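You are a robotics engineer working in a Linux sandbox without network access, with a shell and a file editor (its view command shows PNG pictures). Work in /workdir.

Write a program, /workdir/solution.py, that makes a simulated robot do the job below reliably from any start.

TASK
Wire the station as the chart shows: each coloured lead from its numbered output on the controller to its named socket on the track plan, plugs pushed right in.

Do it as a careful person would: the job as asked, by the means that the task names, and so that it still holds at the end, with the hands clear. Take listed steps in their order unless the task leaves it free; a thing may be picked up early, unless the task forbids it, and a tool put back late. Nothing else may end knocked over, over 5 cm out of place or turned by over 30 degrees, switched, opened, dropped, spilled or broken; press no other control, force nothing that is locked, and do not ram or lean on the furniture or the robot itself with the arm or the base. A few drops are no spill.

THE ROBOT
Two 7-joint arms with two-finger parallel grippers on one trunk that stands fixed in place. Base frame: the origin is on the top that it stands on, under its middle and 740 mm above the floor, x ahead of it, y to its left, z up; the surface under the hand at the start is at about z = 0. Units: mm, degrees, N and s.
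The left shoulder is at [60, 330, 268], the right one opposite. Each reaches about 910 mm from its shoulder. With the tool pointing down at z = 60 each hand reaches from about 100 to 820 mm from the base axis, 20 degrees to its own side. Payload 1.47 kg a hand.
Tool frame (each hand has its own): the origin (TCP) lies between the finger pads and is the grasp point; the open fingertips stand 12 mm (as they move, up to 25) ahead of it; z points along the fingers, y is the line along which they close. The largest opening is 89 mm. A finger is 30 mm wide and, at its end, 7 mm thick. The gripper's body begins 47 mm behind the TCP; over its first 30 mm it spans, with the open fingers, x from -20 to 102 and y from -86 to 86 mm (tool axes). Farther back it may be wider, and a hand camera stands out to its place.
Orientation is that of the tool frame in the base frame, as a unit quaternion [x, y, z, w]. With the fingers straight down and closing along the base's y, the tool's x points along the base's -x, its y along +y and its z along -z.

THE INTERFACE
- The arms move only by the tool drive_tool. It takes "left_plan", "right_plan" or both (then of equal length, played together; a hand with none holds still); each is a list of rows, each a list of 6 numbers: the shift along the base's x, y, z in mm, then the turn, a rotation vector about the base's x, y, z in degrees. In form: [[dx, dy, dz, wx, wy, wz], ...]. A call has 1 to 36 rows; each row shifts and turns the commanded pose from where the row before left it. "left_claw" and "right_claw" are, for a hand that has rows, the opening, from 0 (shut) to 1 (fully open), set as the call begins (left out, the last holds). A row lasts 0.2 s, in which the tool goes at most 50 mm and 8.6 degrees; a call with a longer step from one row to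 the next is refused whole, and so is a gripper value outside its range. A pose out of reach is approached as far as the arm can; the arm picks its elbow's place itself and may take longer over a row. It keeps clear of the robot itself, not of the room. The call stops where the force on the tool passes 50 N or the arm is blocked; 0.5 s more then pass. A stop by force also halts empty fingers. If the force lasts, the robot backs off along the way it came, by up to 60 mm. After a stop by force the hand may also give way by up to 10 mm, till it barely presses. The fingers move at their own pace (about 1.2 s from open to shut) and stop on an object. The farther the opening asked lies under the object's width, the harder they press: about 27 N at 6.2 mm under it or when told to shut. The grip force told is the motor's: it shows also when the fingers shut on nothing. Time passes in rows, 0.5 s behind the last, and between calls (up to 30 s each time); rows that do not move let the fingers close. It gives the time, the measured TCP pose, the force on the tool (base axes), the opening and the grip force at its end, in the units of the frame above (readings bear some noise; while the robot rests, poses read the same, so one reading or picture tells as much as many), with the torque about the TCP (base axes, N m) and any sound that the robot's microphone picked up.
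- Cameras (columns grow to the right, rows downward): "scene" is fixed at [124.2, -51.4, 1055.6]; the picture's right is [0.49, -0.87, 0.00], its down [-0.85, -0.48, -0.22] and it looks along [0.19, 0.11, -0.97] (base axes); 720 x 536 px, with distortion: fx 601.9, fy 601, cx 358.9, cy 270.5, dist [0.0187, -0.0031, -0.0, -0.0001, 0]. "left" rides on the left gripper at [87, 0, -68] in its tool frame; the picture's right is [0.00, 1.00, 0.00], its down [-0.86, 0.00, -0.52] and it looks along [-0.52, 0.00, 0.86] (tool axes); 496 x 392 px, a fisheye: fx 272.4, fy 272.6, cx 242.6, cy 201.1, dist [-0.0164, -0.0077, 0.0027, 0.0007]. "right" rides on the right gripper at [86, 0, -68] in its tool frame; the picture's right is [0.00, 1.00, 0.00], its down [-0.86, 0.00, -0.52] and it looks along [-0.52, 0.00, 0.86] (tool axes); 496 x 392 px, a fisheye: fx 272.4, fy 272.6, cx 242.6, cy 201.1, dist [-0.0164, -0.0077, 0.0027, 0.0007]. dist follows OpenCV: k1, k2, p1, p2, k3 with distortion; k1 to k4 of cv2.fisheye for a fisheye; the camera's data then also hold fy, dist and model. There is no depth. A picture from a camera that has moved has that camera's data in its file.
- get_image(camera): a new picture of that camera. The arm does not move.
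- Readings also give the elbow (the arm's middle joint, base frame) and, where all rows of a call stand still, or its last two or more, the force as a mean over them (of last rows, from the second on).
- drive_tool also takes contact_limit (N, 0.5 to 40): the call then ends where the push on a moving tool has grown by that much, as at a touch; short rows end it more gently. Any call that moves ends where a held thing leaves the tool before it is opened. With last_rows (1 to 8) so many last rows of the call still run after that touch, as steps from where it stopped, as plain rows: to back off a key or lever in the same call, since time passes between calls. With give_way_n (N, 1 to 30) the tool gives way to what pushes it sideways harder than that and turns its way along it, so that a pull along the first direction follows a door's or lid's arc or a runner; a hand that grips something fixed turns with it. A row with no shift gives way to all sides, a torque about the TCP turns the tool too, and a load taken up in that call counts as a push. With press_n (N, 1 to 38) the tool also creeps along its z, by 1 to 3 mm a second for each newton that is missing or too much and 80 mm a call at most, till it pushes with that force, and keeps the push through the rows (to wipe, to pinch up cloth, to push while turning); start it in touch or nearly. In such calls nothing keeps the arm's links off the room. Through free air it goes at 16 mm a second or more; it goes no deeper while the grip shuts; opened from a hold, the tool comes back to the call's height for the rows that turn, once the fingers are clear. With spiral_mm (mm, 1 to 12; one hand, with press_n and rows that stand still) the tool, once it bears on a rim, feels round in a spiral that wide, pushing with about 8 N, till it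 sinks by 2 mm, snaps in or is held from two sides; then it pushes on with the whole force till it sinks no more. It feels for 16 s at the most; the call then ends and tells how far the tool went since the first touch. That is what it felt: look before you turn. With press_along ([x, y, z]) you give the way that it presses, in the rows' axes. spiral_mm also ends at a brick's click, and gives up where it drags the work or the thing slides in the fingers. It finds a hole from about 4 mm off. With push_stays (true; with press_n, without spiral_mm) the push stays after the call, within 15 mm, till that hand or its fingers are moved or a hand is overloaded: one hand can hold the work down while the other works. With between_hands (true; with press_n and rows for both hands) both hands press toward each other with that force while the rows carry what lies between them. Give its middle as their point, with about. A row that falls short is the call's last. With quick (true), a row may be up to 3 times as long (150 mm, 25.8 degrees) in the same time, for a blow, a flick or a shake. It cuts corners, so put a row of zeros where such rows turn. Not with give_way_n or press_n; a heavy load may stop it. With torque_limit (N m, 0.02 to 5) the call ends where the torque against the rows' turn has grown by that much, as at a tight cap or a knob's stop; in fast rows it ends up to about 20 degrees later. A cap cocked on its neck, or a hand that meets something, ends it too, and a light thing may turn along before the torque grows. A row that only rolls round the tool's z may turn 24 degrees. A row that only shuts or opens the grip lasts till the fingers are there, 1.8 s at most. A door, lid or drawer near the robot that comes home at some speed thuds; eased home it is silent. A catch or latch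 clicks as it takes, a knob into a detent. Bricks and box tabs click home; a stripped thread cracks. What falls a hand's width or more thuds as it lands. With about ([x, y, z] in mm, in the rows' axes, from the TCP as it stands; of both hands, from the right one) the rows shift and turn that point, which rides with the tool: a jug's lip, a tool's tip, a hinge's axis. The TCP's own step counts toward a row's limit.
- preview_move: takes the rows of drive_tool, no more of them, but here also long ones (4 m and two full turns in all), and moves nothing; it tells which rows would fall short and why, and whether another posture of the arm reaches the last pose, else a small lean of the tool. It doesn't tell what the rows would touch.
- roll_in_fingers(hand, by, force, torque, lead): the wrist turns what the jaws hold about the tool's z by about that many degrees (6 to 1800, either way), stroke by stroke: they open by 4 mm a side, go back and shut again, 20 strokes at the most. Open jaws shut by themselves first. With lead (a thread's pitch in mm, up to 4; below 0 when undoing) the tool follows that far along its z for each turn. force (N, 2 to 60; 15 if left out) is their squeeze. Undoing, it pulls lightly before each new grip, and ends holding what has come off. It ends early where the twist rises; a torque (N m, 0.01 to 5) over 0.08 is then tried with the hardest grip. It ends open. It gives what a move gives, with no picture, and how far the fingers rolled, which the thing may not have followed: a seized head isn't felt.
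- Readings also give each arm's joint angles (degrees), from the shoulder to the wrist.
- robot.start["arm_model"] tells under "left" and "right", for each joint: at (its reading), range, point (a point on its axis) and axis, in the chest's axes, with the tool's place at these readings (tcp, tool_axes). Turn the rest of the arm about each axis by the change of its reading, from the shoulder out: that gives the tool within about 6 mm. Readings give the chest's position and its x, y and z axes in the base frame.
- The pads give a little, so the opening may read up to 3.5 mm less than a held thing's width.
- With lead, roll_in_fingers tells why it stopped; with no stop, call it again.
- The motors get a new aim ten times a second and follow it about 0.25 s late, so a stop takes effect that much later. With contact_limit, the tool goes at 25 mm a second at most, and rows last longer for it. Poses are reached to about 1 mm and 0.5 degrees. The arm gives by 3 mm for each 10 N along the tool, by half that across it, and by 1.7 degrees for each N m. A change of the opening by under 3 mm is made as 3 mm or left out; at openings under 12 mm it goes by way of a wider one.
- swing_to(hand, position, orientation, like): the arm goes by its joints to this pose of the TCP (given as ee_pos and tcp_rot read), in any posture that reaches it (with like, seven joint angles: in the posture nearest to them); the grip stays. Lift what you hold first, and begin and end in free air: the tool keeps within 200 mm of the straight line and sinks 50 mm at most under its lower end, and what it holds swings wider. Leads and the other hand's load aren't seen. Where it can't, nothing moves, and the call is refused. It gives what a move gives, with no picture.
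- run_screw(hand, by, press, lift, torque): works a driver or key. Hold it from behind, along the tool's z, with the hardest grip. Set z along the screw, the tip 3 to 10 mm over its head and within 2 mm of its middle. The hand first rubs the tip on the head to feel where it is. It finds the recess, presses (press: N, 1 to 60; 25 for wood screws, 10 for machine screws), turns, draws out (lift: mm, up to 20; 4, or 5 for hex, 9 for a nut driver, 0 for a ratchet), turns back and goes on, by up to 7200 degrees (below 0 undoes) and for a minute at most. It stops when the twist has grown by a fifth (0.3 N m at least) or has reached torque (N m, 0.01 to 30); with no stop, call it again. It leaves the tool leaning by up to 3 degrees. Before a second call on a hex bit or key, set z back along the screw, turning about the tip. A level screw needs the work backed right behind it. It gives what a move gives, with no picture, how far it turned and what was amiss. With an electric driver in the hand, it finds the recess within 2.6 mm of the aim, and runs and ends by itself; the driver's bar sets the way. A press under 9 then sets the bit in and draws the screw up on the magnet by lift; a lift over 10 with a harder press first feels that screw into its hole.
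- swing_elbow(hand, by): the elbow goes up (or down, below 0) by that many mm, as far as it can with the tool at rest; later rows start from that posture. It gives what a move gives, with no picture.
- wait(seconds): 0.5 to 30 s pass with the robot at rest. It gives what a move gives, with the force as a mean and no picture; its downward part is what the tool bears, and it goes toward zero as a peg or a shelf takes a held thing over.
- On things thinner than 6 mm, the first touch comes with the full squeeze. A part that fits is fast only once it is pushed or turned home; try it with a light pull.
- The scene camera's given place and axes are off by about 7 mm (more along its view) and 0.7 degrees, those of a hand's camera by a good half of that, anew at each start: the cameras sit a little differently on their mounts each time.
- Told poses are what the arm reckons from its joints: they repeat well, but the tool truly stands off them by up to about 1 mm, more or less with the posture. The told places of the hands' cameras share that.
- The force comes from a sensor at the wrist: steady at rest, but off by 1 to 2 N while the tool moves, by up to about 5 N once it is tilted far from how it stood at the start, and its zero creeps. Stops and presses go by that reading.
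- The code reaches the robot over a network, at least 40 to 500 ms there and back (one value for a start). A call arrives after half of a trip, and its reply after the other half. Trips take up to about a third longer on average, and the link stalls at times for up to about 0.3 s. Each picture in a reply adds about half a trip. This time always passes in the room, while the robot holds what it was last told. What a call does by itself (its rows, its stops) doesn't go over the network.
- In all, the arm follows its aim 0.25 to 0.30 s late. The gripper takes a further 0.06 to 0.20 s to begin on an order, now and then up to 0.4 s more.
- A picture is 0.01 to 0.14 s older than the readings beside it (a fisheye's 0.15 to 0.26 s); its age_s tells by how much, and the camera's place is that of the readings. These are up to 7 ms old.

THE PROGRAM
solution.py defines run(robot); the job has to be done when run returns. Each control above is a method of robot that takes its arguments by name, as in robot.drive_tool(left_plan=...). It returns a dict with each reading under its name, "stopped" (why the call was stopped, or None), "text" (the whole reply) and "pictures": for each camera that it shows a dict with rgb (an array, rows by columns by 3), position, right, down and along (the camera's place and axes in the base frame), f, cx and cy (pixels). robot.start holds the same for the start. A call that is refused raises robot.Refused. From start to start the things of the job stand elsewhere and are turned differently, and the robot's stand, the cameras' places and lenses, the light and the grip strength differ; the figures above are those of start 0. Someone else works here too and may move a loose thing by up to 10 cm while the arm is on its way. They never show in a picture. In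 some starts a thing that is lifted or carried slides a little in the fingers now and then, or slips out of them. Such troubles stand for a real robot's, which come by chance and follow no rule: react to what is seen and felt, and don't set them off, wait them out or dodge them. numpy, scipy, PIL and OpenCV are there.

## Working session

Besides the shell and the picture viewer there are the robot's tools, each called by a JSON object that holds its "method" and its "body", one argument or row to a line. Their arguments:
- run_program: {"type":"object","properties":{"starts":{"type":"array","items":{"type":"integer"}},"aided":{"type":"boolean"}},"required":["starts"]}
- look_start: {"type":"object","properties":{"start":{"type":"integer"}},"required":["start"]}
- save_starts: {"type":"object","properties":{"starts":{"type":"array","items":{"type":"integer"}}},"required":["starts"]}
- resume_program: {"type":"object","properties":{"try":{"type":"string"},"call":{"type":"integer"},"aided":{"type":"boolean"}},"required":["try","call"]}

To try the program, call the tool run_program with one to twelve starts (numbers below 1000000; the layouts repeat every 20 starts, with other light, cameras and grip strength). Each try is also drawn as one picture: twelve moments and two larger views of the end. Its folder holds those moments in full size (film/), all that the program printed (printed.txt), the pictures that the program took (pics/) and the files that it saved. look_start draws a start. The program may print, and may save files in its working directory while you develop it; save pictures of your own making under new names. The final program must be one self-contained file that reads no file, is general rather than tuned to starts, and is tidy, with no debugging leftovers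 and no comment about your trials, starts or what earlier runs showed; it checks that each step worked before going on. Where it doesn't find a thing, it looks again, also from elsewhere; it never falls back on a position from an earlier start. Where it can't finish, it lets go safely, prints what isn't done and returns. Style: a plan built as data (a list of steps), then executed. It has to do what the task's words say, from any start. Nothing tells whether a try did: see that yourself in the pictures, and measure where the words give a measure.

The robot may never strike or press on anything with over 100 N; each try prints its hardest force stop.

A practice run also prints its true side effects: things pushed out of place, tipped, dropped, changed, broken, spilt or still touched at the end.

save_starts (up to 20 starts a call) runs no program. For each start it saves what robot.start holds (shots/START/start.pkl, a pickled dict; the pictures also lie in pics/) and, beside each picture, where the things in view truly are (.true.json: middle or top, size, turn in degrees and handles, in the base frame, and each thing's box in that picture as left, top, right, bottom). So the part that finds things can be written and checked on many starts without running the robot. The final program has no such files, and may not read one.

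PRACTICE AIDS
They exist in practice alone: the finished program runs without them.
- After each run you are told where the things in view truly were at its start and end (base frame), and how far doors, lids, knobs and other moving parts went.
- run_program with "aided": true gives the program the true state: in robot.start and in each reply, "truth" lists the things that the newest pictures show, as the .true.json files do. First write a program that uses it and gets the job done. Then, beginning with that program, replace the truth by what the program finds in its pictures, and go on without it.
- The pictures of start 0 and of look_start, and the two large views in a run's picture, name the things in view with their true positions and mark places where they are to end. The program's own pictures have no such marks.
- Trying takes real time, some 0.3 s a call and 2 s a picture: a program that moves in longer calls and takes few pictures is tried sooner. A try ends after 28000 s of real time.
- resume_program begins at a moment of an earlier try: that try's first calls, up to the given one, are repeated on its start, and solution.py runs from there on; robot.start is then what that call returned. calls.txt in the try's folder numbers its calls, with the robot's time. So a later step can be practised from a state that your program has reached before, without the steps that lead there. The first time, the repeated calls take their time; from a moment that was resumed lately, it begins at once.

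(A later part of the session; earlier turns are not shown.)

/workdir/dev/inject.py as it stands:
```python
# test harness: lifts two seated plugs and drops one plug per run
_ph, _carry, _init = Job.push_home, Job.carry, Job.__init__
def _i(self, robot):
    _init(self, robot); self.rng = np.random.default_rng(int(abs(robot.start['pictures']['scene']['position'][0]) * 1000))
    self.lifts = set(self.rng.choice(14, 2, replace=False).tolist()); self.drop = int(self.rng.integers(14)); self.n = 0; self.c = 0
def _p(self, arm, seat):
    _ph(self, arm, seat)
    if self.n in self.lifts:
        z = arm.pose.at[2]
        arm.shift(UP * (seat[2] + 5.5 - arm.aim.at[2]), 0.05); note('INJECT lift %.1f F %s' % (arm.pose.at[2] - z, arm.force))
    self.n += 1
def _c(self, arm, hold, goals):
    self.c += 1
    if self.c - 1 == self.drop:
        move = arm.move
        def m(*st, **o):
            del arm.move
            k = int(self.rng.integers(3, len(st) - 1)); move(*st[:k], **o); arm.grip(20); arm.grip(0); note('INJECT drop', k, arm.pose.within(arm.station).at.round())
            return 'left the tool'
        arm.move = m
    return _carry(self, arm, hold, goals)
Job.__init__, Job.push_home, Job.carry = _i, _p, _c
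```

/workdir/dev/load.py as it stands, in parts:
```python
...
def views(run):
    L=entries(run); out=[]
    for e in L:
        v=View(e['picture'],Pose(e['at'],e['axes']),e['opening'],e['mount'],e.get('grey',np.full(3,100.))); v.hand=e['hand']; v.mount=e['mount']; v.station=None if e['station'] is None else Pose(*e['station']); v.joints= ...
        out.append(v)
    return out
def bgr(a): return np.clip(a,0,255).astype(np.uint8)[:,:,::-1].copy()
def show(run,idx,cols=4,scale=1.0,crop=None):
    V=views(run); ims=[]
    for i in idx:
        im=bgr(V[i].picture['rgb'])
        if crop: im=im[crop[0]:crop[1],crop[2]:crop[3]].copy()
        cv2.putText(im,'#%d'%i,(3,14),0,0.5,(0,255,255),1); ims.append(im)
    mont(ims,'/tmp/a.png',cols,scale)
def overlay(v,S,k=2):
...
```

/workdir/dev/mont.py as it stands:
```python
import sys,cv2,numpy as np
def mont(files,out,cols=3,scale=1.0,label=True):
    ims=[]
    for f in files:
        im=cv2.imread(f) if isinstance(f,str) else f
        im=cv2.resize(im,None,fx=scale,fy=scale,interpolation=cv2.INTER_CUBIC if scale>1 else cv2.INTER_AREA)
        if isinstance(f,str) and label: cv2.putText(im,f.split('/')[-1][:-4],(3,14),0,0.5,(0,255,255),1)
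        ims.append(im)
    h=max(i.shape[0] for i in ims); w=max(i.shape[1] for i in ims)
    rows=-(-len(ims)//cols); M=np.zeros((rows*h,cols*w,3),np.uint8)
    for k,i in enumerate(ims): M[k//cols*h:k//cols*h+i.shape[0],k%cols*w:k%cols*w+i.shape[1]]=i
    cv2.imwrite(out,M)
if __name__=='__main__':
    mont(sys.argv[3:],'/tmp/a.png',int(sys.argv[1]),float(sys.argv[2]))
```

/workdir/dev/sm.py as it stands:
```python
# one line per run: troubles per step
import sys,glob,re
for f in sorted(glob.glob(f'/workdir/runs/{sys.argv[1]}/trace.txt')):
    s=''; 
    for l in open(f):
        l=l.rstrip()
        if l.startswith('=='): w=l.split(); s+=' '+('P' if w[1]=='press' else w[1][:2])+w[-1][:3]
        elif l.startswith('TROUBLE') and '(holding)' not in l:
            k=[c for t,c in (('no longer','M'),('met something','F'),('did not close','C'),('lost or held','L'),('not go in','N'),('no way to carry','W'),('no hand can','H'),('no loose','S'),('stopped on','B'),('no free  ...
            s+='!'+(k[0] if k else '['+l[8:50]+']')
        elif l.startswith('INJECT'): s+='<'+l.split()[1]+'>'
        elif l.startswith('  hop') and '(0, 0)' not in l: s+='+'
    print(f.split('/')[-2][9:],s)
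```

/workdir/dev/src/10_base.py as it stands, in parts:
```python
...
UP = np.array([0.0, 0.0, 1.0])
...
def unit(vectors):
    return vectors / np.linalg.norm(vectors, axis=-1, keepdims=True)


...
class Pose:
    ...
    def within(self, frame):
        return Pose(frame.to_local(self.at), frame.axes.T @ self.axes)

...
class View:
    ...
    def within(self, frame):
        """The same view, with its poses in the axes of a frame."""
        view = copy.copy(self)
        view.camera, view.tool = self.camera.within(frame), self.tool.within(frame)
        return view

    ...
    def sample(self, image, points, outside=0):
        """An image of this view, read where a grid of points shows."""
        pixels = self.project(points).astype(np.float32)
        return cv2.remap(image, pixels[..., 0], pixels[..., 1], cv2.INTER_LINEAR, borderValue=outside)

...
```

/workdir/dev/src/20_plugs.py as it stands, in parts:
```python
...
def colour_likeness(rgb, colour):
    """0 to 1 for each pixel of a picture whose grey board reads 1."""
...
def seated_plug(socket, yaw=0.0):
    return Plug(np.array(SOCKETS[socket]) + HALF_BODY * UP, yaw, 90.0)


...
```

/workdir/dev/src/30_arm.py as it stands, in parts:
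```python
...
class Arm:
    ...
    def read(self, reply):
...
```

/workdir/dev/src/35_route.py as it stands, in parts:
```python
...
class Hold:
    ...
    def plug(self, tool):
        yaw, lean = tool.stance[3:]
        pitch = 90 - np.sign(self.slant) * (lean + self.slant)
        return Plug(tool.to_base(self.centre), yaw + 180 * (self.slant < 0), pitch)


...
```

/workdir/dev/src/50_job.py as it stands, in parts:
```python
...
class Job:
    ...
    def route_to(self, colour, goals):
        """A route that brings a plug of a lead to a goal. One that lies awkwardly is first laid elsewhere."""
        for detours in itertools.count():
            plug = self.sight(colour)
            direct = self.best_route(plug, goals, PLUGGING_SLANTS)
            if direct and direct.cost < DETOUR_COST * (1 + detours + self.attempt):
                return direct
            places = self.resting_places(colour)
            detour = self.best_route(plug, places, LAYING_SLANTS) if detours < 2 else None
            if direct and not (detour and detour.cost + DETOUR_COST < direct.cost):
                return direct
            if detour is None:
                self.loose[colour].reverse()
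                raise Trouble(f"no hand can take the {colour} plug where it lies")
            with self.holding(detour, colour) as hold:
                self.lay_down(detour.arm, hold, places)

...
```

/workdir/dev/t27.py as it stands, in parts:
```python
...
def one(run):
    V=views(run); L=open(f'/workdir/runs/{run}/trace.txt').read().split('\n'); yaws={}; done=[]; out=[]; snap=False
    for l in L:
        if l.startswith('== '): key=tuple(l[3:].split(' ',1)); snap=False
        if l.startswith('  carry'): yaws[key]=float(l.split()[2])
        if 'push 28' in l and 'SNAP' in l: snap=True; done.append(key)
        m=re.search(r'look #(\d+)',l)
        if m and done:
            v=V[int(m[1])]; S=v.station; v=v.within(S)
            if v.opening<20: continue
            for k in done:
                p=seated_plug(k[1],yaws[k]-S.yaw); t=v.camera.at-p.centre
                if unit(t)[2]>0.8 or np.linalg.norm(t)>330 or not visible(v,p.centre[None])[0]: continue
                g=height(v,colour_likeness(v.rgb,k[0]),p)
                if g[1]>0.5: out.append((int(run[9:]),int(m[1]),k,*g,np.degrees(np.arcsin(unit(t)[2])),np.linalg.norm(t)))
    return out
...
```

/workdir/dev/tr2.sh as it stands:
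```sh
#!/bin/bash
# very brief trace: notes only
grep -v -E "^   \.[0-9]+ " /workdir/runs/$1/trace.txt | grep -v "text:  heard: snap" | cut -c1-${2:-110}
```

{"method": "run_program", "body": {
  "starts": [42,43,47,51,53,54,57,59]
}}

```text
start 42: the program ran to its end; ended at 2302 s after 1374 calls; force stops 0; side effects: none; picture: runs/017_start42/film.png
truly, at the start (base frame, mm): red lead middle [358.0, -242.0, 14.0]; red plug middle [248.0, -224.0, 18.0], turned 89.0 degrees; red plug middle [248.0, -257.0, 18.0], turned 89.0 degrees; blue lead middle [363.0, 235.0, 14.0]; blue plug middle [253.0, 253.0, 18.0], turned 89.0 degrees; blue plug middle [253.0, 220.0, 18.0], turned 89.0 degrees; yellow lead middle [357.0, -382.0, 14.0]; yellow plug middle [246.0, -364.0, 18.0], turned 89.0 degrees; yellow plug middle [246.0, -397.0, 18.0], turned 89.0 degrees; green lead middle [362.0, 168.0, 14.0]; green plug middle [253.0, 186.0, 18.0], turned 89.0 degrees; green plug middle [252.0, 153.0, 18.0], turned 89.0 degrees; white lead middle [364.0, 302.0, 14.0]; white plug middle [254.0, 320.0, 18.0], turned 89.0 degrees; white plug middle [254.0, 287.0, 18.0], turned 89.0 degrees; purple lead middle [357.0, -312.0, 14.0]
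truly, at the end (base frame, mm): red lead middle [316.0, -65.0, 68.0]; red plug middle [369.0, -37.0, 51.0], turned 88.0 degrees; red plug middle [257.0, 6.0, 61.0], turned 118.0 degrees; blue lead middle [314.0, -10.0, 80.0]; blue plug middle [409.0, -32.0, 51.0], turned -2.0 degrees; blue plug middle [257.0, 90.0, 61.0], turned 103.0 degrees; yellow lead middle [327.0, -71.0, 101.0]; yellow plug middle [436.0, -123.0, 52.0], turned 14.0 degrees; yellow plug middle [257.0, 48.0, 61.0], turned 104.0 degrees; green lead middle [381.0, 156.0, 25.0]; green plug middle [255.0, 183.0, 18.0], turned 86.0 degrees; green plug middle [302.0, 89.0, 51.0], turned 86.0 degrees; white lead middle [347.0, -45.0, 87.0]; white plug middle [368.0, -122.0, 51.0], turned 75.0 degrees; white plug middle [256.0, -36.0, 61.0], turned 104.0 degrees; purple lead middle [347.0, -129.0, 82.0]
EXC RuntimeError('practice time limit')
cpu 120 t 2302 calls 1359

start 43: the program ran to its end; ended at 2300 s after 1575 calls; force stops 1, the hardest at 50 N; side effects: none; picture: runs/017_start43/film.png
truly, at the start (base frame, mm): red lead middle [309.0, -141.0, 14.0]; red plug middle [199.0, -122.0, 18.0], turned 89.0 degrees; red plug middle [198.0, -155.0, 18.0], turned 89.0 degrees; blue lead middle [317.0, 336.0, 14.0]; blue plug middle [208.0, 355.0, 18.0], turned 89.0 degrees; blue plug middle [207.0, 322.0, 18.0], turned 89.0 degrees; yellow lead middle [306.0, -281.0, 14.0]; yellow plug middle [196.0, -262.0, 18.0], turned 89.0 degrees; yellow plug middle [196.0, -295.0, 18.0], turned 89.0 degrees; green lead middle [316.0, 269.0, 14.0]; green plug middle [206.0, 288.0, 18.0], turned 89.0 degrees; green plug middle [206.0, 255.0, 18.0], turned 89.0 degrees; white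 lead middle [319.0, 403.0, 14.0]; white plug middle [209.0, 422.0, 18.0], turned 89.0 degrees; white plug middle [208.0, 389.0, 18.0], turned 89.0 degrees; purple lead middle [308.0, -211.0, 14.0]
truly, at the end (base frame, mm): red lead middle [310.0, -19.0, 51.0]; red plug middle [189.0, -101.0, 21.0], turned 105.0 degrees; blue lead middle [320.0, 154.0, 75.0]; blue plug middle [361.0, 68.0, 53.0], turned 90.0 degrees; blue plug middle [211.0, 192.0, 61.0], turned 148.0 degrees; yellow lead middle [301.0, 36.0, 80.0]; yellow plug middle [387.0, -23.0, 52.0], turned 164.0 degrees; yellow plug middle [210.0, 150.0, 61.0], turned -122.0 degrees; green lead middle [237.0, 129.0, 77.0]; green plug middle [207.0, 24.0, 61.0], turned 60.0 degrees; green plug middle [323.0, 149.0, 51.0], turned 166.0 degrees; white lead middle [303.0, 49.0, 84.0]; white plug middle [319.0, -20.0, 54.0], turned 30.0 degrees; white plug middle [208.0, 66.0, 62.0], turned 89.0 degrees; purple lead middle [287.0, -12.0, 70.0]; purple plug middle [206.0, -60.0, 61.0], turned 105.0 degrees
EXC RuntimeError('practice time limit')
cpu 152 t 2300 calls 1552

start 47: the program ran to its end; ended at 1488 s after 739 calls; force stops 0; side effects: none; picture: runs/017_start47/film.png
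truly, at the start (base frame, mm): red lead middle [288.0, -150.0, 14.0]; red plug middle [178.0, -134.0, 18.0], turned 90.0 degrees; red plug middle [178.0, -166.0, 18.0], turned 90.0 degrees; blue lead middle [288.0, 327.0, 14.0]; blue plug middle [178.0, 343.0, 18.0], turned 90.0 degrees; blue plug middle [178.0, 311.0, 18.0], turned 90.0 degrees; yellow lead middle [289.0, -290.0, 14.0]; yellow plug middle [178.0, -274.0, 18.0], turned 90.0 degrees; yellow plug middle [178.0, -306.0, 18.0], turned 90.0 degrees; green lead middle [288.0, 260.0, 14.0]; green plug middle [178.0, 276.0, 18.0], turned 90.0 degrees; green plug middle [178.0, 243.0, 18.0], turned 90.0 degrees; white lead middle [288.0, 394.0, 14.0]; white plug middle [178.0, 410.0, 18.0], turned 90.0 degrees; white plug middle [178.0, 377.0, 18.0], turned 90.0 degrees; purple lead middle [289.0, -220.0, 14.0]
truly, at the end (base frame, mm): red lead middle [260.0, 41.0, 68.0]; red plug middle [297.0, 55.0, 52.0], turned 165.0 degrees; red plug middle [184.0, 97.0, 62.0], turned 180.0 degrees; blue lead middle [293.0, 128.0, 71.0]; blue plug middle [337.0, 60.0, 52.0], turned 29.0 degrees; blue plug middle [184.0, 181.0, 61.0], turned 149.0 degrees; yellow lead middle [256.0, 23.0, 93.0]; yellow plug middle [365.0, -30.0, 51.0], turned 14.0 degrees; yellow plug middle [184.0, 139.0, 61.0], turned 105.0 degrees; green lead middle [214.0, 108.0, 82.0]; green plug middle [184.0, 13.0, 61.0], turned 46.0 degrees; green plug middle [297.0, 140.0, 51.0], turned 90.0 degrees; white lead middle [273.0, 49.0, 79.0]; white plug middle [297.0, -30.0, 52.0], turned 90.0 degrees; white plug middle [184.0, 55.0, 61.0], turned 75.0 degrees; purple lead middle [275.0, -22.0, 78.0]
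The station is wired.
cpu 63 t 1488 calls 724

start 51: the program ran to its end; ended at 2301 s after 1290 calls; force stops 0; side effects: none; picture: runs/017_start51/film.png
truly, at the start (base frame, mm): red lead middle [351.0, -249.0, 14.0]; red plug middle [242.0, -228.0, 18.0], turned 88.0 degrees; red plug middle [240.0, -261.0, 18.0], turned 88.0 degrees; blue lead middle [371.0, 228.0, 14.0]; blue plug middle [262.0, 249.0, 18.0], turned 88.0 degrees; blue plug middle [261.0, 216.0, 18.0], turned 88.0 degrees; yellow lead middle [345.0, -389.0, 14.0]; yellow plug middle [236.0, -368.0, 18.0], turned 88.0 degrees; yellow plug middle [234.0, -401.0, 18.0], turned 88.0 degrees; green lead middle [368.0, 160.0, 14.0]; green plug middle [259.0, 182.0, 18.0], turned 88.0 degrees; green plug middle [258.0, 149.0, 18.0], turned 88.0 degrees; white lead middle [374.0, 294.0, 14.0]; white plug middle [265.0, 316.0, 18.0], turned 88.0 degrees; white plug middle [263.0, 283.0, 18.0], turned 88.0 degrees; purple lead middle [348.0, -319.0, 14.0]
truly, at the end (base frame, mm): red lead middle [306.0, -79.0, 76.0]; red plug middle [368.0, -45.0, 52.0], turned 70.0 degrees; red plug middle [257.0, 2.0, 61.0], turned 101.0 degrees; blue lead middle [318.0, -72.0, 84.0]; blue plug middle [408.0, -42.0, 52.0], turned -32.0 degrees; blue plug middle [309.0, -43.0, 56.0], turned 40.0 degrees; yellow lead middle [324.0, -77.0, 94.0]; yellow plug middle [433.0, -132.0, 54.0], turned 12.0 degrees; yellow plug middle [259.0, 44.0, 61.0], turned 103.0 degrees; green lead middle [323.0, -2.0, 67.0]; green plug middle [254.0, -82.0, 61.0], turned -31.0 degrees; green plug middle [372.0, 40.0, 51.0], turned 42.0 degrees; white lead middle [344.0, -64.0, 88.0]; white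 plug middle [365.0, -130.0, 52.0], turned 27.0 degrees; white plug middle [256.0, -40.0, 61.0], turned 102.0 degrees; purple lead middle [347.0, -127.0, 77.0]
EXC RuntimeError('practice time limit')
cpu 103 t 2300 calls 1274

start 53: the program ran to its end; ended at 1235 s after 680 calls; force stops 0; side effects: none; picture: runs/017_start53/film.png
truly, at the start (base frame, mm): red lead middle [322.0, -197.0, 14.0]; red plug middle [212.0, -182.0, 18.0], turned 91.0 degrees; red plug middle [212.0, -215.0, 18.0], turned 91.0 degrees; blue lead middle [316.0, 280.0, 14.0]; blue plug middle [206.0, 295.0, 18.0], turned 91.0 degrees; blue plug middle [206.0, 262.0, 18.0], turned 91.0 degrees; yellow lead middle [324.0, -338.0, 14.0]; yellow plug middle [214.0, -322.0, 18.0], turned 91.0 degrees; yellow plug middle [214.0, -355.0, 18.0], turned 91.0 degrees; green lead middle [317.0, 213.0, 14.0]; green plug middle [207.0, 228.0, 18.0], turned 91.0 degrees; green plug middle [207.0, 195.0, 18.0], turned 91.0 degrees; white lead middle [315.0, 347.0, 14.0]; white plug middle [205.0, 362.0, 18.0], turned 91.0 degrees; white plug middle [205.0, 329.0, 18.0], turned 91.0 degrees; purple lead middle [323.0, -268.0, 14.0]
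truly, at the end (base frame, mm): red lead middle [277.0, -20.0, 65.0]; red plug middle [328.0, 8.0, 52.0], turned 90.0 degrees; red plug middle [215.0, 48.0, 61.0], turned 136.0 degrees; blue lead middle [325.0, 84.0, 71.0]; blue plug middle [368.0, 13.0, 52.0], turned 31.0 degrees; blue plug middle [214.0, 132.0, 61.0], turned 105.0 degrees; yellow lead middle [306.0, 10.0, 77.0]; yellow plug middle [398.0, -76.0, 52.0], turned 167.0 degrees; yellow plug middle [214.0, 90.0, 61.0], turned -15.0 degrees; green lead middle [285.0, 56.0, 71.0]; green plug middle [216.0, -36.0, 63.0], turned 16.0 degrees; green plug middle [327.0, 93.0, 51.0], turned 46.0 degrees; white lead middle [315.0, -11.0, 75.0]; white plug middle [329.0, -77.0, 52.0], turned 31.0 degrees; white plug middle [215.0, 6.0, 61.0], turned 121.0 degrees; purple lead middle [294.0, -68.0, 82.0]
The station is wired.
cpu 60 t 1235 calls 665

start 54: the program ran to its end; ended at 1604 s after 831 calls; force stops 0; side effects: none; picture: runs/017_start54/film.png
truly, at the start (base frame, mm): red lead middle [288.0, -250.0, 14.0]; red plug middle [178.0, -233.0, 18.0], turned 90.0 degrees; red plug middle [178.0, -266.0, 18.0], turned 90.0 degrees; blue lead middle [288.0, 227.0, 14.0]; blue plug middle [178.0, 244.0, 18.0], turned 90.0 degrees; blue plug middle [178.0, 211.0, 18.0], turned 90.0 degrees; yellow lead middle [289.0, -390.0, 14.0]; yellow plug middle [178.0, -373.0, 18.0], turned 90.0 degrees; yellow plug middle [178.0, -406.0, 18.0], turned 90.0 degrees; green lead middle [288.0, 160.0, 14.0]; green plug middle [178.0, 177.0, 18.0], turned 90.0 degrees; green plug middle [178.0, 144.0, 18.0], turned 90.0 degrees; white lead middle [288.0, 294.0, 14.0]; white plug middle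 [178.0, 311.0, 18.0], turned 90.0 degrees; white plug middle [178.0, 278.0, 18.0], turned 90.0 degrees; purple lead middle [289.0, -320.0, 14.0]
truly, at the end (base frame, mm): red lead middle [243.0, -72.0, 61.0]; red plug middle [297.0, -45.0, 51.0], turned 88.0 degrees; red plug middle [184.0, -3.0, 61.0], turned 134.0 degrees; blue lead middle [290.0, 26.0, 72.0]; blue plug middle [337.0, -40.0, 52.0], turned 14.0 degrees; blue plug middle [184.0, 81.0, 61.0], turned 74.0 degrees; yellow lead middle [257.0, -78.0, 87.0]; yellow plug middle [365.0, -130.0, 51.0], turned 14.0 degrees; yellow plug middle [184.0, 39.0, 61.0], turned 75.0 degrees; green lead middle [251.0, -8.0, 63.0]; green plug middle [184.0, -87.0, 61.0], turned -89.0 degrees; green plug middle [297.0, 39.0, 55.0], turned 47.0 degrees; white lead middle [279.0, -64.0, 73.0]; white plug middle [297.0, -130.0, 51.0], turned 15.0 degrees; white plug middle [184.0, -45.0, 61.0], turned 105.0 degrees; purple lead middle [284.0, -206.0, 67.0]
The station is wired.
cpu 74 t 1604 calls 814

start 57: the program ran to its end; ended at 2302 s after 1272 calls; force stops 0; side effects: none; picture: runs/017_start57/film.png
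truly, at the start (base frame, mm): red lead middle [392.0, -87.0, 14.0]; red plug middle [281.0, -76.0, 18.0], turned 93.0 degrees; red plug middle [283.0, -109.0, 18.0], turned 93.0 degrees; blue lead middle [368.0, 390.0, 14.0]; blue plug middle [258.0, 400.0, 18.0], turned 93.0 degrees; blue plug middle [259.0, 367.0, 18.0], turned 93.0 degrees; yellow lead middle [399.0, -227.0, 14.0]; yellow plug middle [288.0, -216.0, 18.0], turned 93.0 degrees; yellow plug middle [290.0, -249.0, 18.0], turned 93.0 degrees; green lead middle [372.0, 322.0, 14.0]; green plug middle [261.0, 334.0, 18.0], turned 93.0 degrees; green plug middle [263.0, 301.0, 18.0], turned 93.0 degrees; white lead middle [365.0, 456.0, 14.0]; white plug middle [254.0, 467.0, 18.0], turned 93.0 degrees; white plug middle [256.0, 434.0, 18.0], turned 93.0 degrees; purple lead middle [396.0, -157.0, 14.0]
truly, at the end (base frame, mm): red lead middle [338.0, 85.0, 62.0]; red plug middle [390.0, 118.0, 52.0], turned 76.0 degrees; red plug middle [275.0, 154.0, 64.0], turned 108.0 degrees; blue lead middle [382.0, 189.0, 71.0]; blue plug middle [430.0, 125.0, 52.0], turned 17.0 degrees; blue plug middle [272.0, 238.0, 62.0], turned 166.0 degrees; yellow lead middle [400.0, 45.0, 61.0]; yellow plug middle [284.0, 92.0, 64.0], turned -149.0 degrees; green lead middle [306.0, 179.0, 72.0]; green plug middle [280.0, 71.0, 62.0], turned 108.0 degrees; green plug middle [387.0, 203.0, 52.0], turned 169.0 degrees; white lead middle [372.0, 105.0, 73.0]; white plug middle [278.0, 113.0, 61.0], turned 106.0 degrees; purple lead middle [346.0, 70.0, 79.0]; purple plug middle [284.0, -13.0, 61.0], turned 108.0 degrees; purple plug middle [420.0, 213.0, 46.0], turned 44.0 degrees
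EXC RuntimeError('practice time limit')
cpu 102 t 2302 calls 1254

start 59: the program ran to its end; ended at 1700 s after 815 calls; force stops 0; side effects: none; picture: runs/017_start59/film.png
truly, at the start (base frame, mm): red lead middle [316.0, -201.0, 14.0]; red plug middle [207.0, -182.0, 18.0], turned 88.0 degrees; red plug middle [206.0, -215.0, 18.0], turned 88.0 degrees; blue lead middle [329.0, 276.0, 14.0]; blue plug middle [220.0, 295.0, 18.0], turned 88.0 degrees; blue plug middle [219.0, 262.0, 18.0], turned 88.0 degrees; yellow lead middle [313.0, -342.0, 14.0]; yellow plug middle [203.0, -322.0, 18.0], turned 88.0 degrees; yellow plug middle [202.0, -355.0, 18.0], turned 88.0 degrees; green lead middle [327.0, 209.0, 14.0]; green plug middle [218.0, 228.0, 18.0], turned 88.0 degrees; green plug middle [217.0, 195.0, 18.0], turned 88.0 degrees; white lead middle [331.0, 343.0, 14.0]; white plug middle [222.0, 362.0, 18.0], turned 88.0 degrees; white plug middle [221.0, 329.0, 18.0], turned 88.0 degrees; purple lead middle [315.0, -272.0, 14.0]
truly, at the end (base frame, mm): red lead middle [280.0, -31.0, 68.0]; red plug middle [331.0, 3.0, 52.0], turned 87.0 degrees; red plug middle [219.0, 48.0, 61.0], turned 73.0 degrees; blue lead middle [324.0, 77.0, 70.0]; blue plug middle [371.0, 7.0, 51.0], turned -32.0 degrees; blue plug middle [221.0, 132.0, 61.0], turned 102.0 degrees; yellow lead middle [291.0, -28.0, 80.0]; yellow plug middle [396.0, -83.0, 51.0], turned 12.0 degrees; yellow plug middle [220.0, 90.0, 61.0], turned 88.0 degrees; green lead middle [288.0, 55.0, 69.0]; green plug middle [217.0, -35.0, 61.0], turned 15.0 degrees; green plug middle [333.0, 88.0, 51.0], turned 44.0 degrees; white lead middle [318.0, -15.0,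 76.0]; white plug middle [329.0, -81.0, 52.0], turned 27.0 degrees; white plug middle [218.0, 6.0, 61.0], turned 118.0 degrees; purple lead middle [290.0, -71.0, 67.0]
Not done: push the white plug right into EAST
cpu 72 t 1700 calls 800
```

```bash
cd /workdir/dev; python3 sm.py '017*'; grep -H "INJECT" ../runs/017*/trace.txt | sed 's/.*start//; s/.trace.txt:INJECT//; s/F .*//' | tr '\n' ';'
```

```text
42  grWES<drop>!L grWES!C grWES!C grWES!C grWES!C grWES!C gr5!C gr5!C gr5!C gr5!C gr5!C gr5!C reMAI re3 bl1 blLOO pu7 puSIG wh4 whEAS yeYAR<lift> ye2 orLAM<lift> or6 grWES!C grWES!C grWES!C grWES!C grWES!C grWES!C gr5!C gr5!C gr5!C gr5!C gr5!C gr5!C PSIG grWES!C grWES!C grWES!C grWES!C grWES!C grWES!C gr5!C gr5!C gr5!C gr5!C gr5
43  grWES gr5 reMAI<drop>!L reMAI!H reMAI re3!H re3!H re3!H re3!H re3!H re3!H bl1 blLOO<lift> pu7 puSIG wh4 whEAS yeYAR<lift> ye2 orLAM or6 whEAS!R whEAS!R whEAS!M whEAS!H whEAS!R whEAS!H re3!H re3!H re3!H re3!H re3!H re3!H PYAR PSIG whEAS!R whEAS!R whEAS!R whEAS!R whEAS!H whEAS!H re3!H re3!H re3!H re3!H re3!H re3!H PYAR re3!H re3!H re3!H re3!H re3!H re3!H whEAS!R whEAS
47  grWES<lift> gr5 reMAI re3 bl1 blLOO pu7 puSIG<drop>!L puSIG<lift> wh4 whEAS yeYAR ye2 orLAM or6 PWES PLOO PSIG
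51  grWES+ gr5 reMAI re3 bl1<lift> blLOO pu7 puSIG wh4 whEAS yeYAR<lift> ye2 orLAM or6<drop>!L or6 bl1!C bl1!M bl1!M bl1!S bl1!C bl1!S bl1!S bl1!S bl1!M bl1!S bl1
53  reMAI re3 grWES gr5<lift> bl1 blLOO pu7 puSIG wh4 whEAS yeYAR<drop>!L yeYAR ye2 orLAM or6<lift> PYAR
54  reMAI re3 grWES<lift> gr5!F gr5!F gr5 bl1 blLOO pu7 puSIG wh4<drop>!L wh4+ whEAS!R whEAS!R whEAS yeYAR ye2<lift> orLAM or6 P2 P4 PLOO PEAS
57  grWES gr5 reMAI re3 bl1 blLOO pu7 puSIG<lift> wh4 whEAS yeYAR ye2<drop>!L ye2!S ye2!M ye2!F ye2!F ye2!F orLAM or6<lift> ye2!F ye2!F ye2!H ye2!C ye2!F ye2!F whEAS!S whEAS!S whEAS!H whEAS!M whEAS!M whEAS!H pu7++++++++!N pu7 puSIG
59  reMAI+ re3<drop>!L re3 grWES gr5 bl1 blLOO pu7 puSIG<lift> wh4<lift> whEAS yeYAR ye2 orLAM or6 P4 PEAS PEAS PEAS
42 drop 11 [ 61. 139. 155.];42 lift 0.6 ;42 lift 0.2 ;43 drop 5 [  26. -161.  155.];43 lift 1.5 ;43 lift 0.8 ;47 lift 3.3 ;47 drop 10 [  61. -209.  154.];47 lift 3.5 ;51 lift 2.3 ;51 lift 3.0 ;51 drop 9 [ 50. 134. 155.];53 lift 1.4 ;53 drop 4 [  26. -310.  155.];53 lift 2.0 ;54 lift 3.6 ;54 drop 5 [  9. 275. 155.];54 lift 3.0 ;57 lift 9.1 ;57 drop 12 [ 37. -50. 155.];57 lift 3.2 ;59 drop 11 [ -6. -68. 154.];59 lift 0.5 ;59 lift 2.5 ;
```

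```bash
cd /workdir/dev && python3 - <<'E'
import cv2,numpy as np
from mont import mont
exec(open('load.py').read())
ims=[]
def after(run,pat,k,n=0):
    L=open(f'/workdir/runs/{run}/trace.txt').read().split('\n'); i=[j for j,l in enumerate(L) if pat in l][n]
    return [int(l.split('#')[1]) for l in L[i:] if 'look #' in l][:k]
for run,pat,sel in (('017_start42','INJECT drop',(1,3,4)),('017_start43','no hand can take',(-1,)),('017_start57','INJECT drop',(1,2)),):
    V=views(run); idx=after(run,pat,6,0 if 'INJ' in pat else 1)
    for s in sel:
        i=idx[s if s>=0 else 0]; im=bgr(V[i].picture['rgb']*1.2); cv2.putText(im,run[-2:]+' #%d'%i,(3,14),0,0.5,(0,255,255),1); ims.append(im)
mont(ims,'/tmp/a.png',3,1.15)
E
./tr2.sh 017_start42 | sed -n '/INJECT drop/,+22p' | cut -c1-100
```

```text
INJECT drop 11 [ 61. 139. 155.]
TROUBLE (holding) the plug was lost or held back on its way
TROUBLE the plug was lost or held back on its way
== green WEST
  plug? green 2 [ 48.1 128.5  49.5] yaw 350.8 pitch -1.5  0.95 0.82
  plug? green 2 [ -3.8 218.7  17.7] yaw -5.1 pitch -2.0  0.89 0.81
l 0.20 s42 k0 | l 1.56 s35 k-10 | r 1.69 s42 k0 | r 1.81 s35 k-10
  close look [0.6 0.1 0. ] 0.3 0.73
  down to [ 0.9  0.1 -3. ]  29.3
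TROUBLE the fingers did not close on the plug
== green WEST
  plug? green 2 [ 48.  129.   49.9] yaw 351.6 pitch 2.7  0.92 0.84
  plug? green 2 [ -3.2 218.4  18.3] yaw 353.0 pitch 3.2  0.90 0.79
l 0.90 s35 k0 | r 0.97 s35 k0 | l 1.62 s42 k0 | r 1.62 s42 k0
  close look [ 0.8 -0.2  0. ] 0.2 0.75
  down to [ 0.2  0.2 -3.5]  29.7
TROUBLE the fingers did not close on the plug
== green WEST
  plug? green 2 [ 47.8 128.6  50.5] yaw 352.5 pitch -1.6  0.94 0.82
  plug? green 2 [ -3.4 218.   19. ] yaw 354.7 pitch -0.8  0.89 0.77
r 1.70 s42 k0 | r 1.98 s35 k-10 | l 2.34 s42 k0 | l 3.86 s35 k-10
  close look [-0.1  0.2  0. ] -0.8 0.76
  down to [ 0.3 -0.1 -3.2]  30.0
```

View /tmp/a.png

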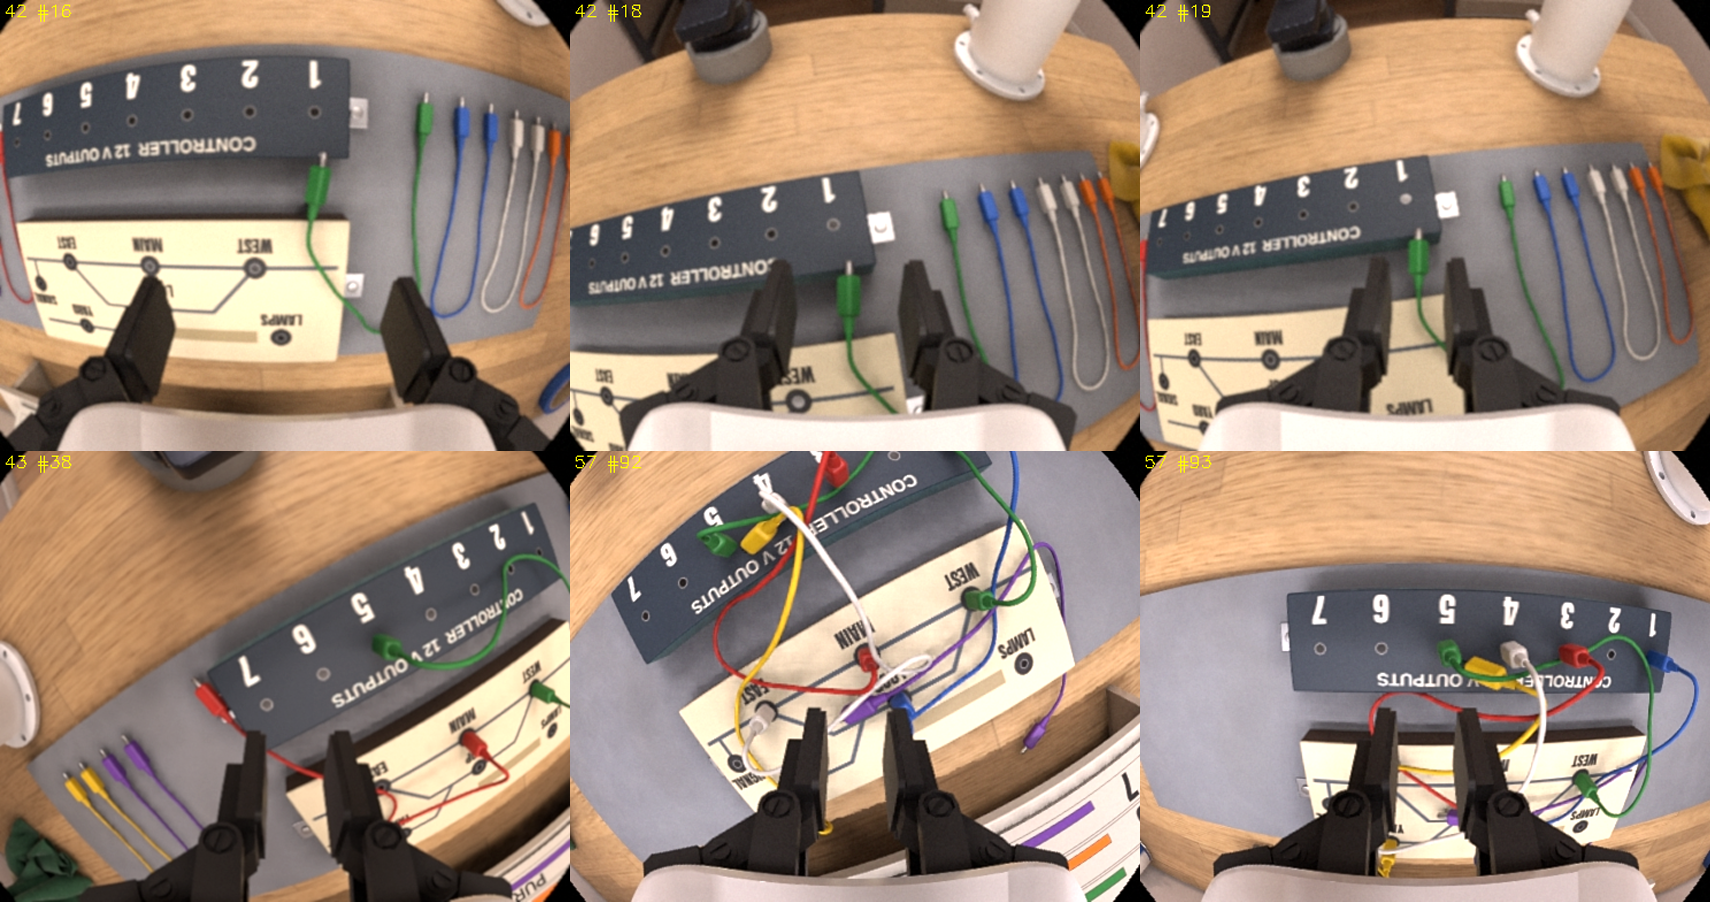

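```bash
cd /workdir/dev && grep -A1 "down to" ../runs/017_start42/trace.txt | sed -n 4,12p | sed 's/J .*//' | cut -c1-110; grep -h "refuses" ../runs/017*/trace.txt | sort | uniq -c | cut -c1-200; for s in 43 47 51 53 54 59; do echo "-- $s"; grep "seated?" ../runs/017_start$s/trace.txt | sed 's/  seated? //; s/output /o/' | head -14 | awk '{printf "%s%s=%s(%d) ", substr($1,1,1),substr($2,1,3),$3,NF-3}'; echo; done; grep -h "seated? green WEST" ../runs/017_start{54,47}/trace.txt; grep -h "seated? white EAST" ../runs/017_start{59,43,54}/trace.txt
```

```text
  down to [ 0.9  0.1 -3. ]  29.3
   .90 t146 l n=1  at 326.4 89.0 69.1 err 0.8 0.2 0.0/0.2 F -1.1 0.8 1.1 op 16.8 
--
  down to [ 0.2  0.2 -3.5]  29.7
   .109 t174 l n=1  at 324.7 89.5 69.0 err 0.1 0.2 -0.6/0.3 F -1.3 0.9 1.4 op 16.8 
--
  down to [ 0.3 -0.1 -3.2]  30.0
   .131 t208 r n=1  at 325.8 89.5 69.9 err 0.3 -0.1 -0.2/0.3 F -0.2 0.6 0.0 op 16.8 
--
      9 TROUBLE the left arm refuses a move: it found no way there; nothing moved
      1 TROUBLE the right arm refuses a move: it found no way there; nothing moved
-- 43
rMAI=0.5(8) oLAM=1.8(4) oo6=2.2(6) yYAR=7.5(4) yo2=1.5(6) gWES=0.0(5) go5=1.5(7) bo1=0.5(5) bLOO=2.2(8) po7=0.8(5) pSIG=4.0(4) wo4=2.2(6) wEAS=1.5(6) rMAI=0.5(8) 
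-- 47
rMAI=1.0(8) ro3=1.2(7) oLAM=2.0(4) oo6=1.5(6) yYAR=1.0(3) yo2=2.0(6) gWES=4.5(5) go5=1.0(7) bo1=0.0(5) bLOO=9.0(8) po7=0.5(6) pSIG=3.8(4) wo4=2.2(6) wEAS=-3.0(6) 
-- 51
rMAI=-0.5(8) ro3=0.5(7) oLAM=1.0(4) oo6=-0.5(6) yYAR=1.5(4) yo2=0.5(5) gWES=-2.0(6) go5=-0.8(7) bo1=-3.0(0) bLOO=1.5(8) po7=-1.0(5) pSIG=-2.8(5) wo4=0.2(7) wEAS=-1.0(6) 
-- 53
rMAI=0.2(8) ro3=1.5(7) oLAM=1.5(4) oo6=3.0(6) yYAR=5.0(4) yo2=1.5(5) gWES=-1.0(6) go5=2.2(7) bo1=0.5(5) bLOO=0.0(8) po7=0.0(5) pSIG=1.5(4) wo4=2.2(6) wEAS=2.2(6) 
-- 54
rMAI=1.5(8) ro3=2.0(7) oLAM=0.5(4) oo6=2.5(6) yYAR=2.0(4) yo2=3.5(6) gWES=3.0(6) go5=3.0(7) bo1=0.5(5) bLOO=3.2(8) po7=2.0(5) pSIG=2.0(4) wo4=4.0(6) wEAS=2.5(6) 
-- 59
rMAI=0.5(8) ro3=0.2(7) oLAM=-0.5(4) oo6=0.8(6) yYAR=1.0(4) yo2=1.0(5) gWES=-2.0(6) go5=0.5(7) bo1=0.0(5) bLOO=0.8(8) po7=-0.5(5) pSIG=1.5(4) wo4=3.5(6) wEAS=10.5(6) 
  seated? green WEST 3.0 3.0/0.70 3.0/0.71 0.0/0.41 10.5/0.46 10.5/0.50 8.5/0.40
  seated? green WEST 3.0 3.0/0.70 3.0/0.70 0.0/0.42 9.5/0.53 10.5/0.55 9.0/0.40
  seated? green WEST 2.5 2.5/0.70 2.5/0.72 -0.5/0.40 9.0/0.48 10.5/0.35 8.5/0.41
  seated? green WEST 4.5 4.5/0.75 6.5/0.65 3.0/0.73 3.0/0.47 10.5/0.21
  seated? green WEST 1.0 1.0/0.73 3.0/0.63 -0.5/0.64 -0.5/0.46 -3.0/0.22
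  seated? white EAST 10.5 10.5/0.54 10.5/0.46 2.5/0.30 1.5/0.42 3.5/0.47 10.5/0.18
  seated? white EAST 10.5 10.5/0.54 10.5/0.37 3.5/0.24 1.5/0.32 10.5/0.21 10.5/0.16
  seated? white EAST 10.5 10.5/0.44 10.5/0.53 2.5/0.23 2.0/0.25 10.5/0.26 10.5/0.16
  seated? white EAST 6.5 6.5/0.64 7.0/0.51 2.5/0.15 2.5/0.16 10.5/0.27 10.5/0.15
  seated? white EAST 1.5 -3.0/0.30 3.0/0.11 10.5/0.09 6.0/0.26 9.0/0.19 10.5/0.08
  seated? white EAST 2.5 2.5/0.53 1.0/0.34 10.5/0.20 3.0/0.27 3.5/0.28 4.0/0.15
  seated? white EAST 6.0 10.5/0.41 1.5/0.45 4.5/0.25 3.0/0.25 2.0/0.34 3.0/0.15
  seated? white EAST -3.0 -3.0/0.67 2.5/0.23 10.5/0.21 3.5/0.25 4.5/0.24 10.5/0.22
```

```bash
cd /workdir/dev && python3 - <<'E'
exec(open('load.py').read())
run='017_start59'
L=open(f'/workdir/runs/{run}/trace.txt').read().split('\n'); i=[j for j,l in enumerate(L) if 'seated?' in l][0]
idx=[int(l.split('#')[1]) for l in L[:i] if 'look #' in l][-8:]
show(run,idx,4,0.95)
E
```

```text
(no output)
```

View /tmp/a.png

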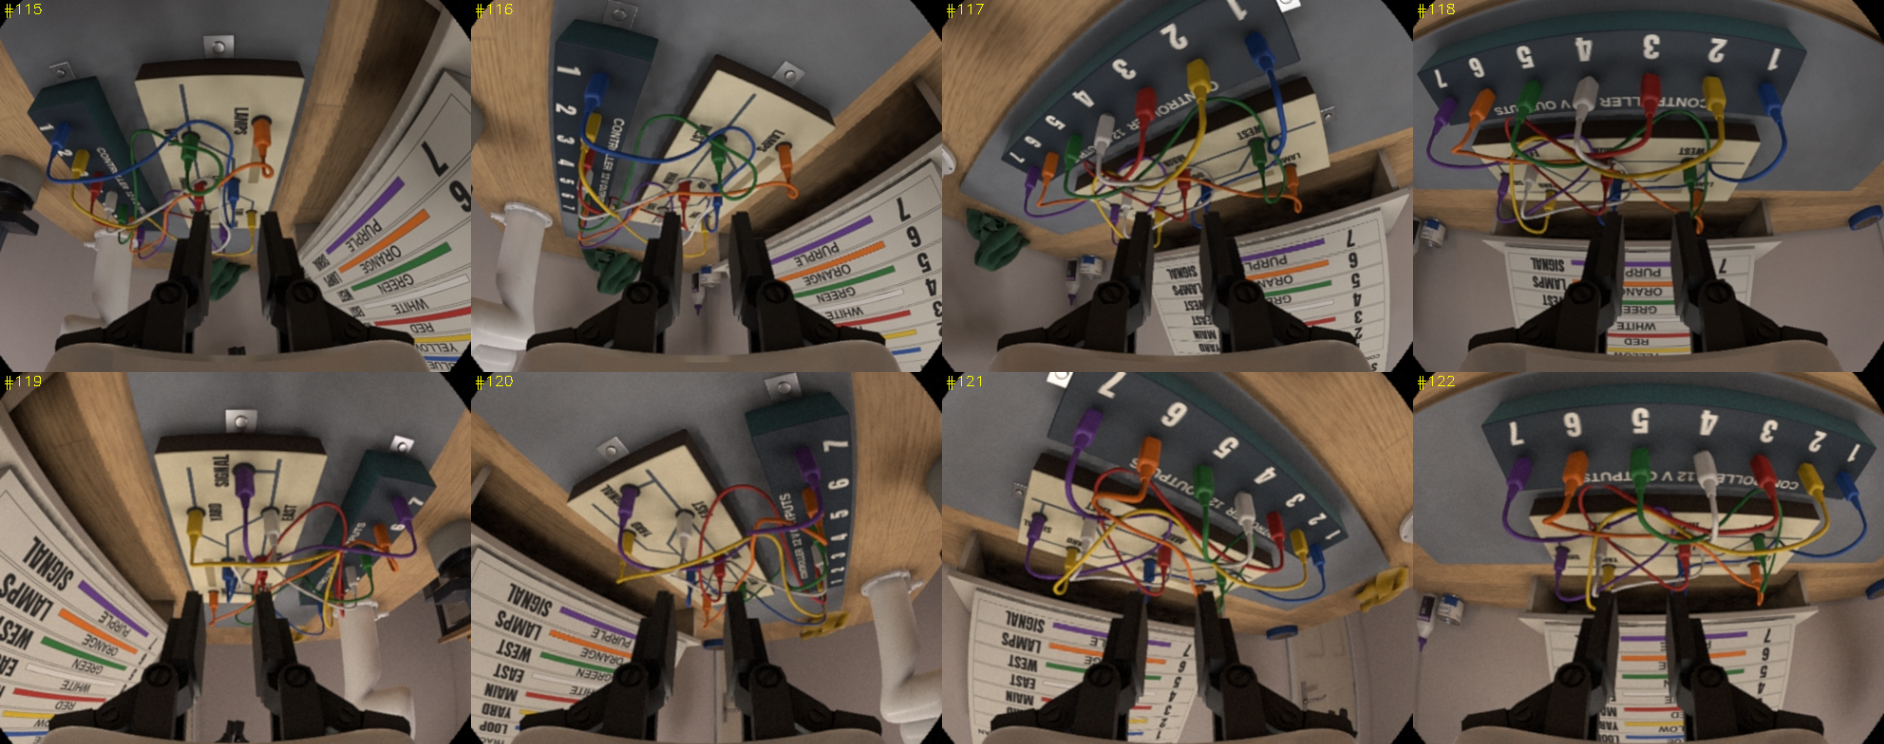

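```bash
cd /workdir/dev && for s in 42 43 47 53 54 59; do awk -v s=$s '/^== press/{p=$3" "$4$5; on=1} /^== [a-z]+ [A-Zo]/{if($2!="press")on=0} on&&/push 28|TROUBLE/{print s,p,$0}' ../runs/017_start$s/trace.txt; done | sed 's/  */ /g' | tr '\n' ';'; echo; sed -n '/INJECT lift 9.1/,+9p' ../runs/017_start57/trace.txt | sed 's/J \[.*\]//' | cut -c1-140; echo; sed -n '/INJECT lift 2.3/,+8p' ../runs/017_start51/trace.txt | sed 's/J \[.*\]//'| cut -c1-140; grep -h "50 N\|passed" ../runs/017_start43/trace.txt | cut -c1-250; grep -c "can_pass\|best" ../runs/017_start47/trace.txt; grep -h "carry yaw" ../runs/017*/trace.txt | awk '$3!=$7' | wc -l; grep -h "out of reach" ../runs/017*/trace.txt | cut -c1-160
```

```text
42 purple SIGNAL push 28 short 3.8 [-0.7 -0.8] ;43 yellow YARD push 28 short 5.2 [-0.8 -0.5] ;43 purple SIGNAL push 28 short 3.6 [-1. -0.4] ;43 yellow YARD push 28 short 4.7 [-1.6 -0.3] ;47 green WEST push 28 short -1.1 [-0.4 -0.4] ;47 blue LOOP push 28 short -2.7 [-1.9 0.4] ;47 purple SIGNAL push 28 short -0.3 [-0.1 0.1] ;53 yellow YARD push 28 short -0.8 [-2.5 -0.5] ;54 yellow output2 push 28 short 0.1 [-0.4 0.6] ;54 white output4 push 28 short 4.2 [-0.3 -0.5] ;54 blue LOOP push 28 short 4.6 [-0.2 1.1] ;54 white EAST push 28 short 5.8 [-1.1 1.1] ;59 white output4 push 28 short 0.2 [-0.1 -0.4] ;59 white EAST push 28 short 1.6 [-1.6 0.4] ;59 white EAST push 28 short 2.4 [-0.6 0.8] ;59 white EAST push 28 short -0.2 [-0.9 1.1] ;
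INJECT lift 9.1 F [-1.9  0.2  2.8]
   .318 t659 l n=1  at 408.5 -31.6 77.3 err 0.3 0.0 1.0/0.2 F -0.2 0.0 0.4 op 23.2  
   .319 t662 l n=5 {'contact_limit': 6} at 390.4 -51.3 107.7 err 0.2 0.0 1.7/0.2 F -0.4 0.1 0.3 op 23.2  
   .320 t664 l n=6 {'contact_limit': 6} at 389.8 -51.0 157.3 err -0.4 0.3 2.3/0.2 F 0.1 -0.1 0.2 op 23.2  
   .322 l look #64
== white output 4
   .323 t668 l swing at 455.7 312.0 232.2  off 0.9 
   .324 t670 l swing at 299.9 429.0 141.9  off 1.2 
   .326 l look #65
   .327 t674 l swing at 260.2 564.8 142.4  off 0.5 

INJECT lift 2.3 F [-0.6 -0.7 -6.8]
   .215 t440 l n=1  at 241.1 81.7 84.7 err 0.4 0.5 -2.3/0.6 F -0.4 0.9 0.3 op 23.2  
   .216 t443 l n=5 {'contact_limit': 6} at 218.2 77.0 119.1 err 0.1 0.9 -0.5/0.2 F -0.3 0.9 0.3 op 23.2  
   .217 t445 l n=4 {'contact_limit': 6} at 218.4 77.0 154.1 err 0.3 0.9 -0.9/0.3 F -0.3 0.9 0.1 op 23.2  
   .219 l look #43
== blue LOOP
   .220 t450 l swing at 338.1 249.4 164.6  off 3.1 
   .221 t452 l swing at 305.4 238.6 142.2  off 0.2 
   .223 l look #44
   .429 t756 r n=14 {'contact_limit': 28} at 309.6 -2.8 69.7 err -0.2 0.6 20.8/0.8 F 0.0 -0.5 2.9 op 12.0 J [95, 22, -30, 122, -20, 62, -40] stopped in row 7 (right hand): the force on the tool passed its limit at 50 N (the reading
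15
0
```

```bash
cd /workdir/dev && cat > insp.py <<'E'
# collects the low inspection views of all runs: list of (run, round, views, {(colour,socket):plug})
from load import *
def collect(pat):
    out=[]
    for d in sorted(glob.glob(f'/workdir/runs/{pat}')):
        run=d.split('/')[-1]; V=views(run); L=open(d+'/trace.txt').read().split('\n'); looks=[]; yaws={}; seated={}; rnd=0; prev=''
        for l in L:
            if l.startswith('== '): key=tuple(l[3:].split(' ',1))
            if l.startswith('  carry'): yaw=float(l.split()[2])
            if 'push 2' in l and 'SNAP' in l and key[0]!='press': yaws[key]=yaw
            if 'look #' in l: looks.append(int(l.split('#')[1]))
            if 'seated?' in l:
                if 'seated?' not in prev:
                    vs=[V[i].within(V[i].station) for i in looks[-8:]]; out.append((run,rnd,vs,{})); rnd+=1
                w=l.split(); k=(w[1],w[2] if w[2]!='output' else 'output '+w[3]); out[-1][3][k]=seated_plug(k[1],yaws[k]-V[-1].station.yaw)
            prev=l
    return out
def patch(v,plug,img,px=.25):
    t=v.camera.at-plug.centre; a=unit(np.cross(UP,t)); ahead=unit(t*[1,1,0])
    return v.sample(img,plug.centre-13*UP+6*ahead+np.arange(44,-12,-px)[:,None,None]*UP+np.arange(-14,14,px)[None,:,None]*a)
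E
python3 - <<'E'
from insp import *
D=collect('017*'); top=[];mid=[]
for run,rnd,vs,P in D:
    if rnd: continue
    for i in (4,5):
        if ('white','EAST') not in P: continue
        v=vs[i]; p=P['white','EAST']; r=patch(v,p,v.rgb); top.append(bgr(r*110)); mid.append(bgr(np.repeat(patch(v,p,colour_likeness(v.rgb,'white'))[...,None],3,2)*255))
        h=cv2.cvtColor(r,cv2.COLOR_RGB2HSV)
        if i==4: print(run[-2:],'plug',np.median(h[110:160,42:70].reshape(-1,3),0),'plan',np.median(h[150:220,:10].reshape(-1,3),0))
mont(top+mid,'/tmp/a.png',len(top),1)
E
```

```text
42 plug [42.16  0.21  1.2 ] plan [45.92  0.21  1.8 ]
43 plug [37.43  0.2   0.93] plan [39.47  0.24  1.13]
47 plug [43.66  0.18  1.2 ] plan [47.81  0.2   1.7 ]
51 plug [41.56  0.2   1.25] plan [44.95  0.24  1.65]
53 plug [42.23  0.21  0.96] plan [47.76  0.22  1.5 ]
54 plug [40.36  0.2   0.95] plan [46.02  0.24  1.53]
57 plug [41.94  0.24  1.04] plan [45.99  0.31  1.36]
59 plug [42.65  0.2   1.17] plan [46.39  0.23  1.6 ]
```

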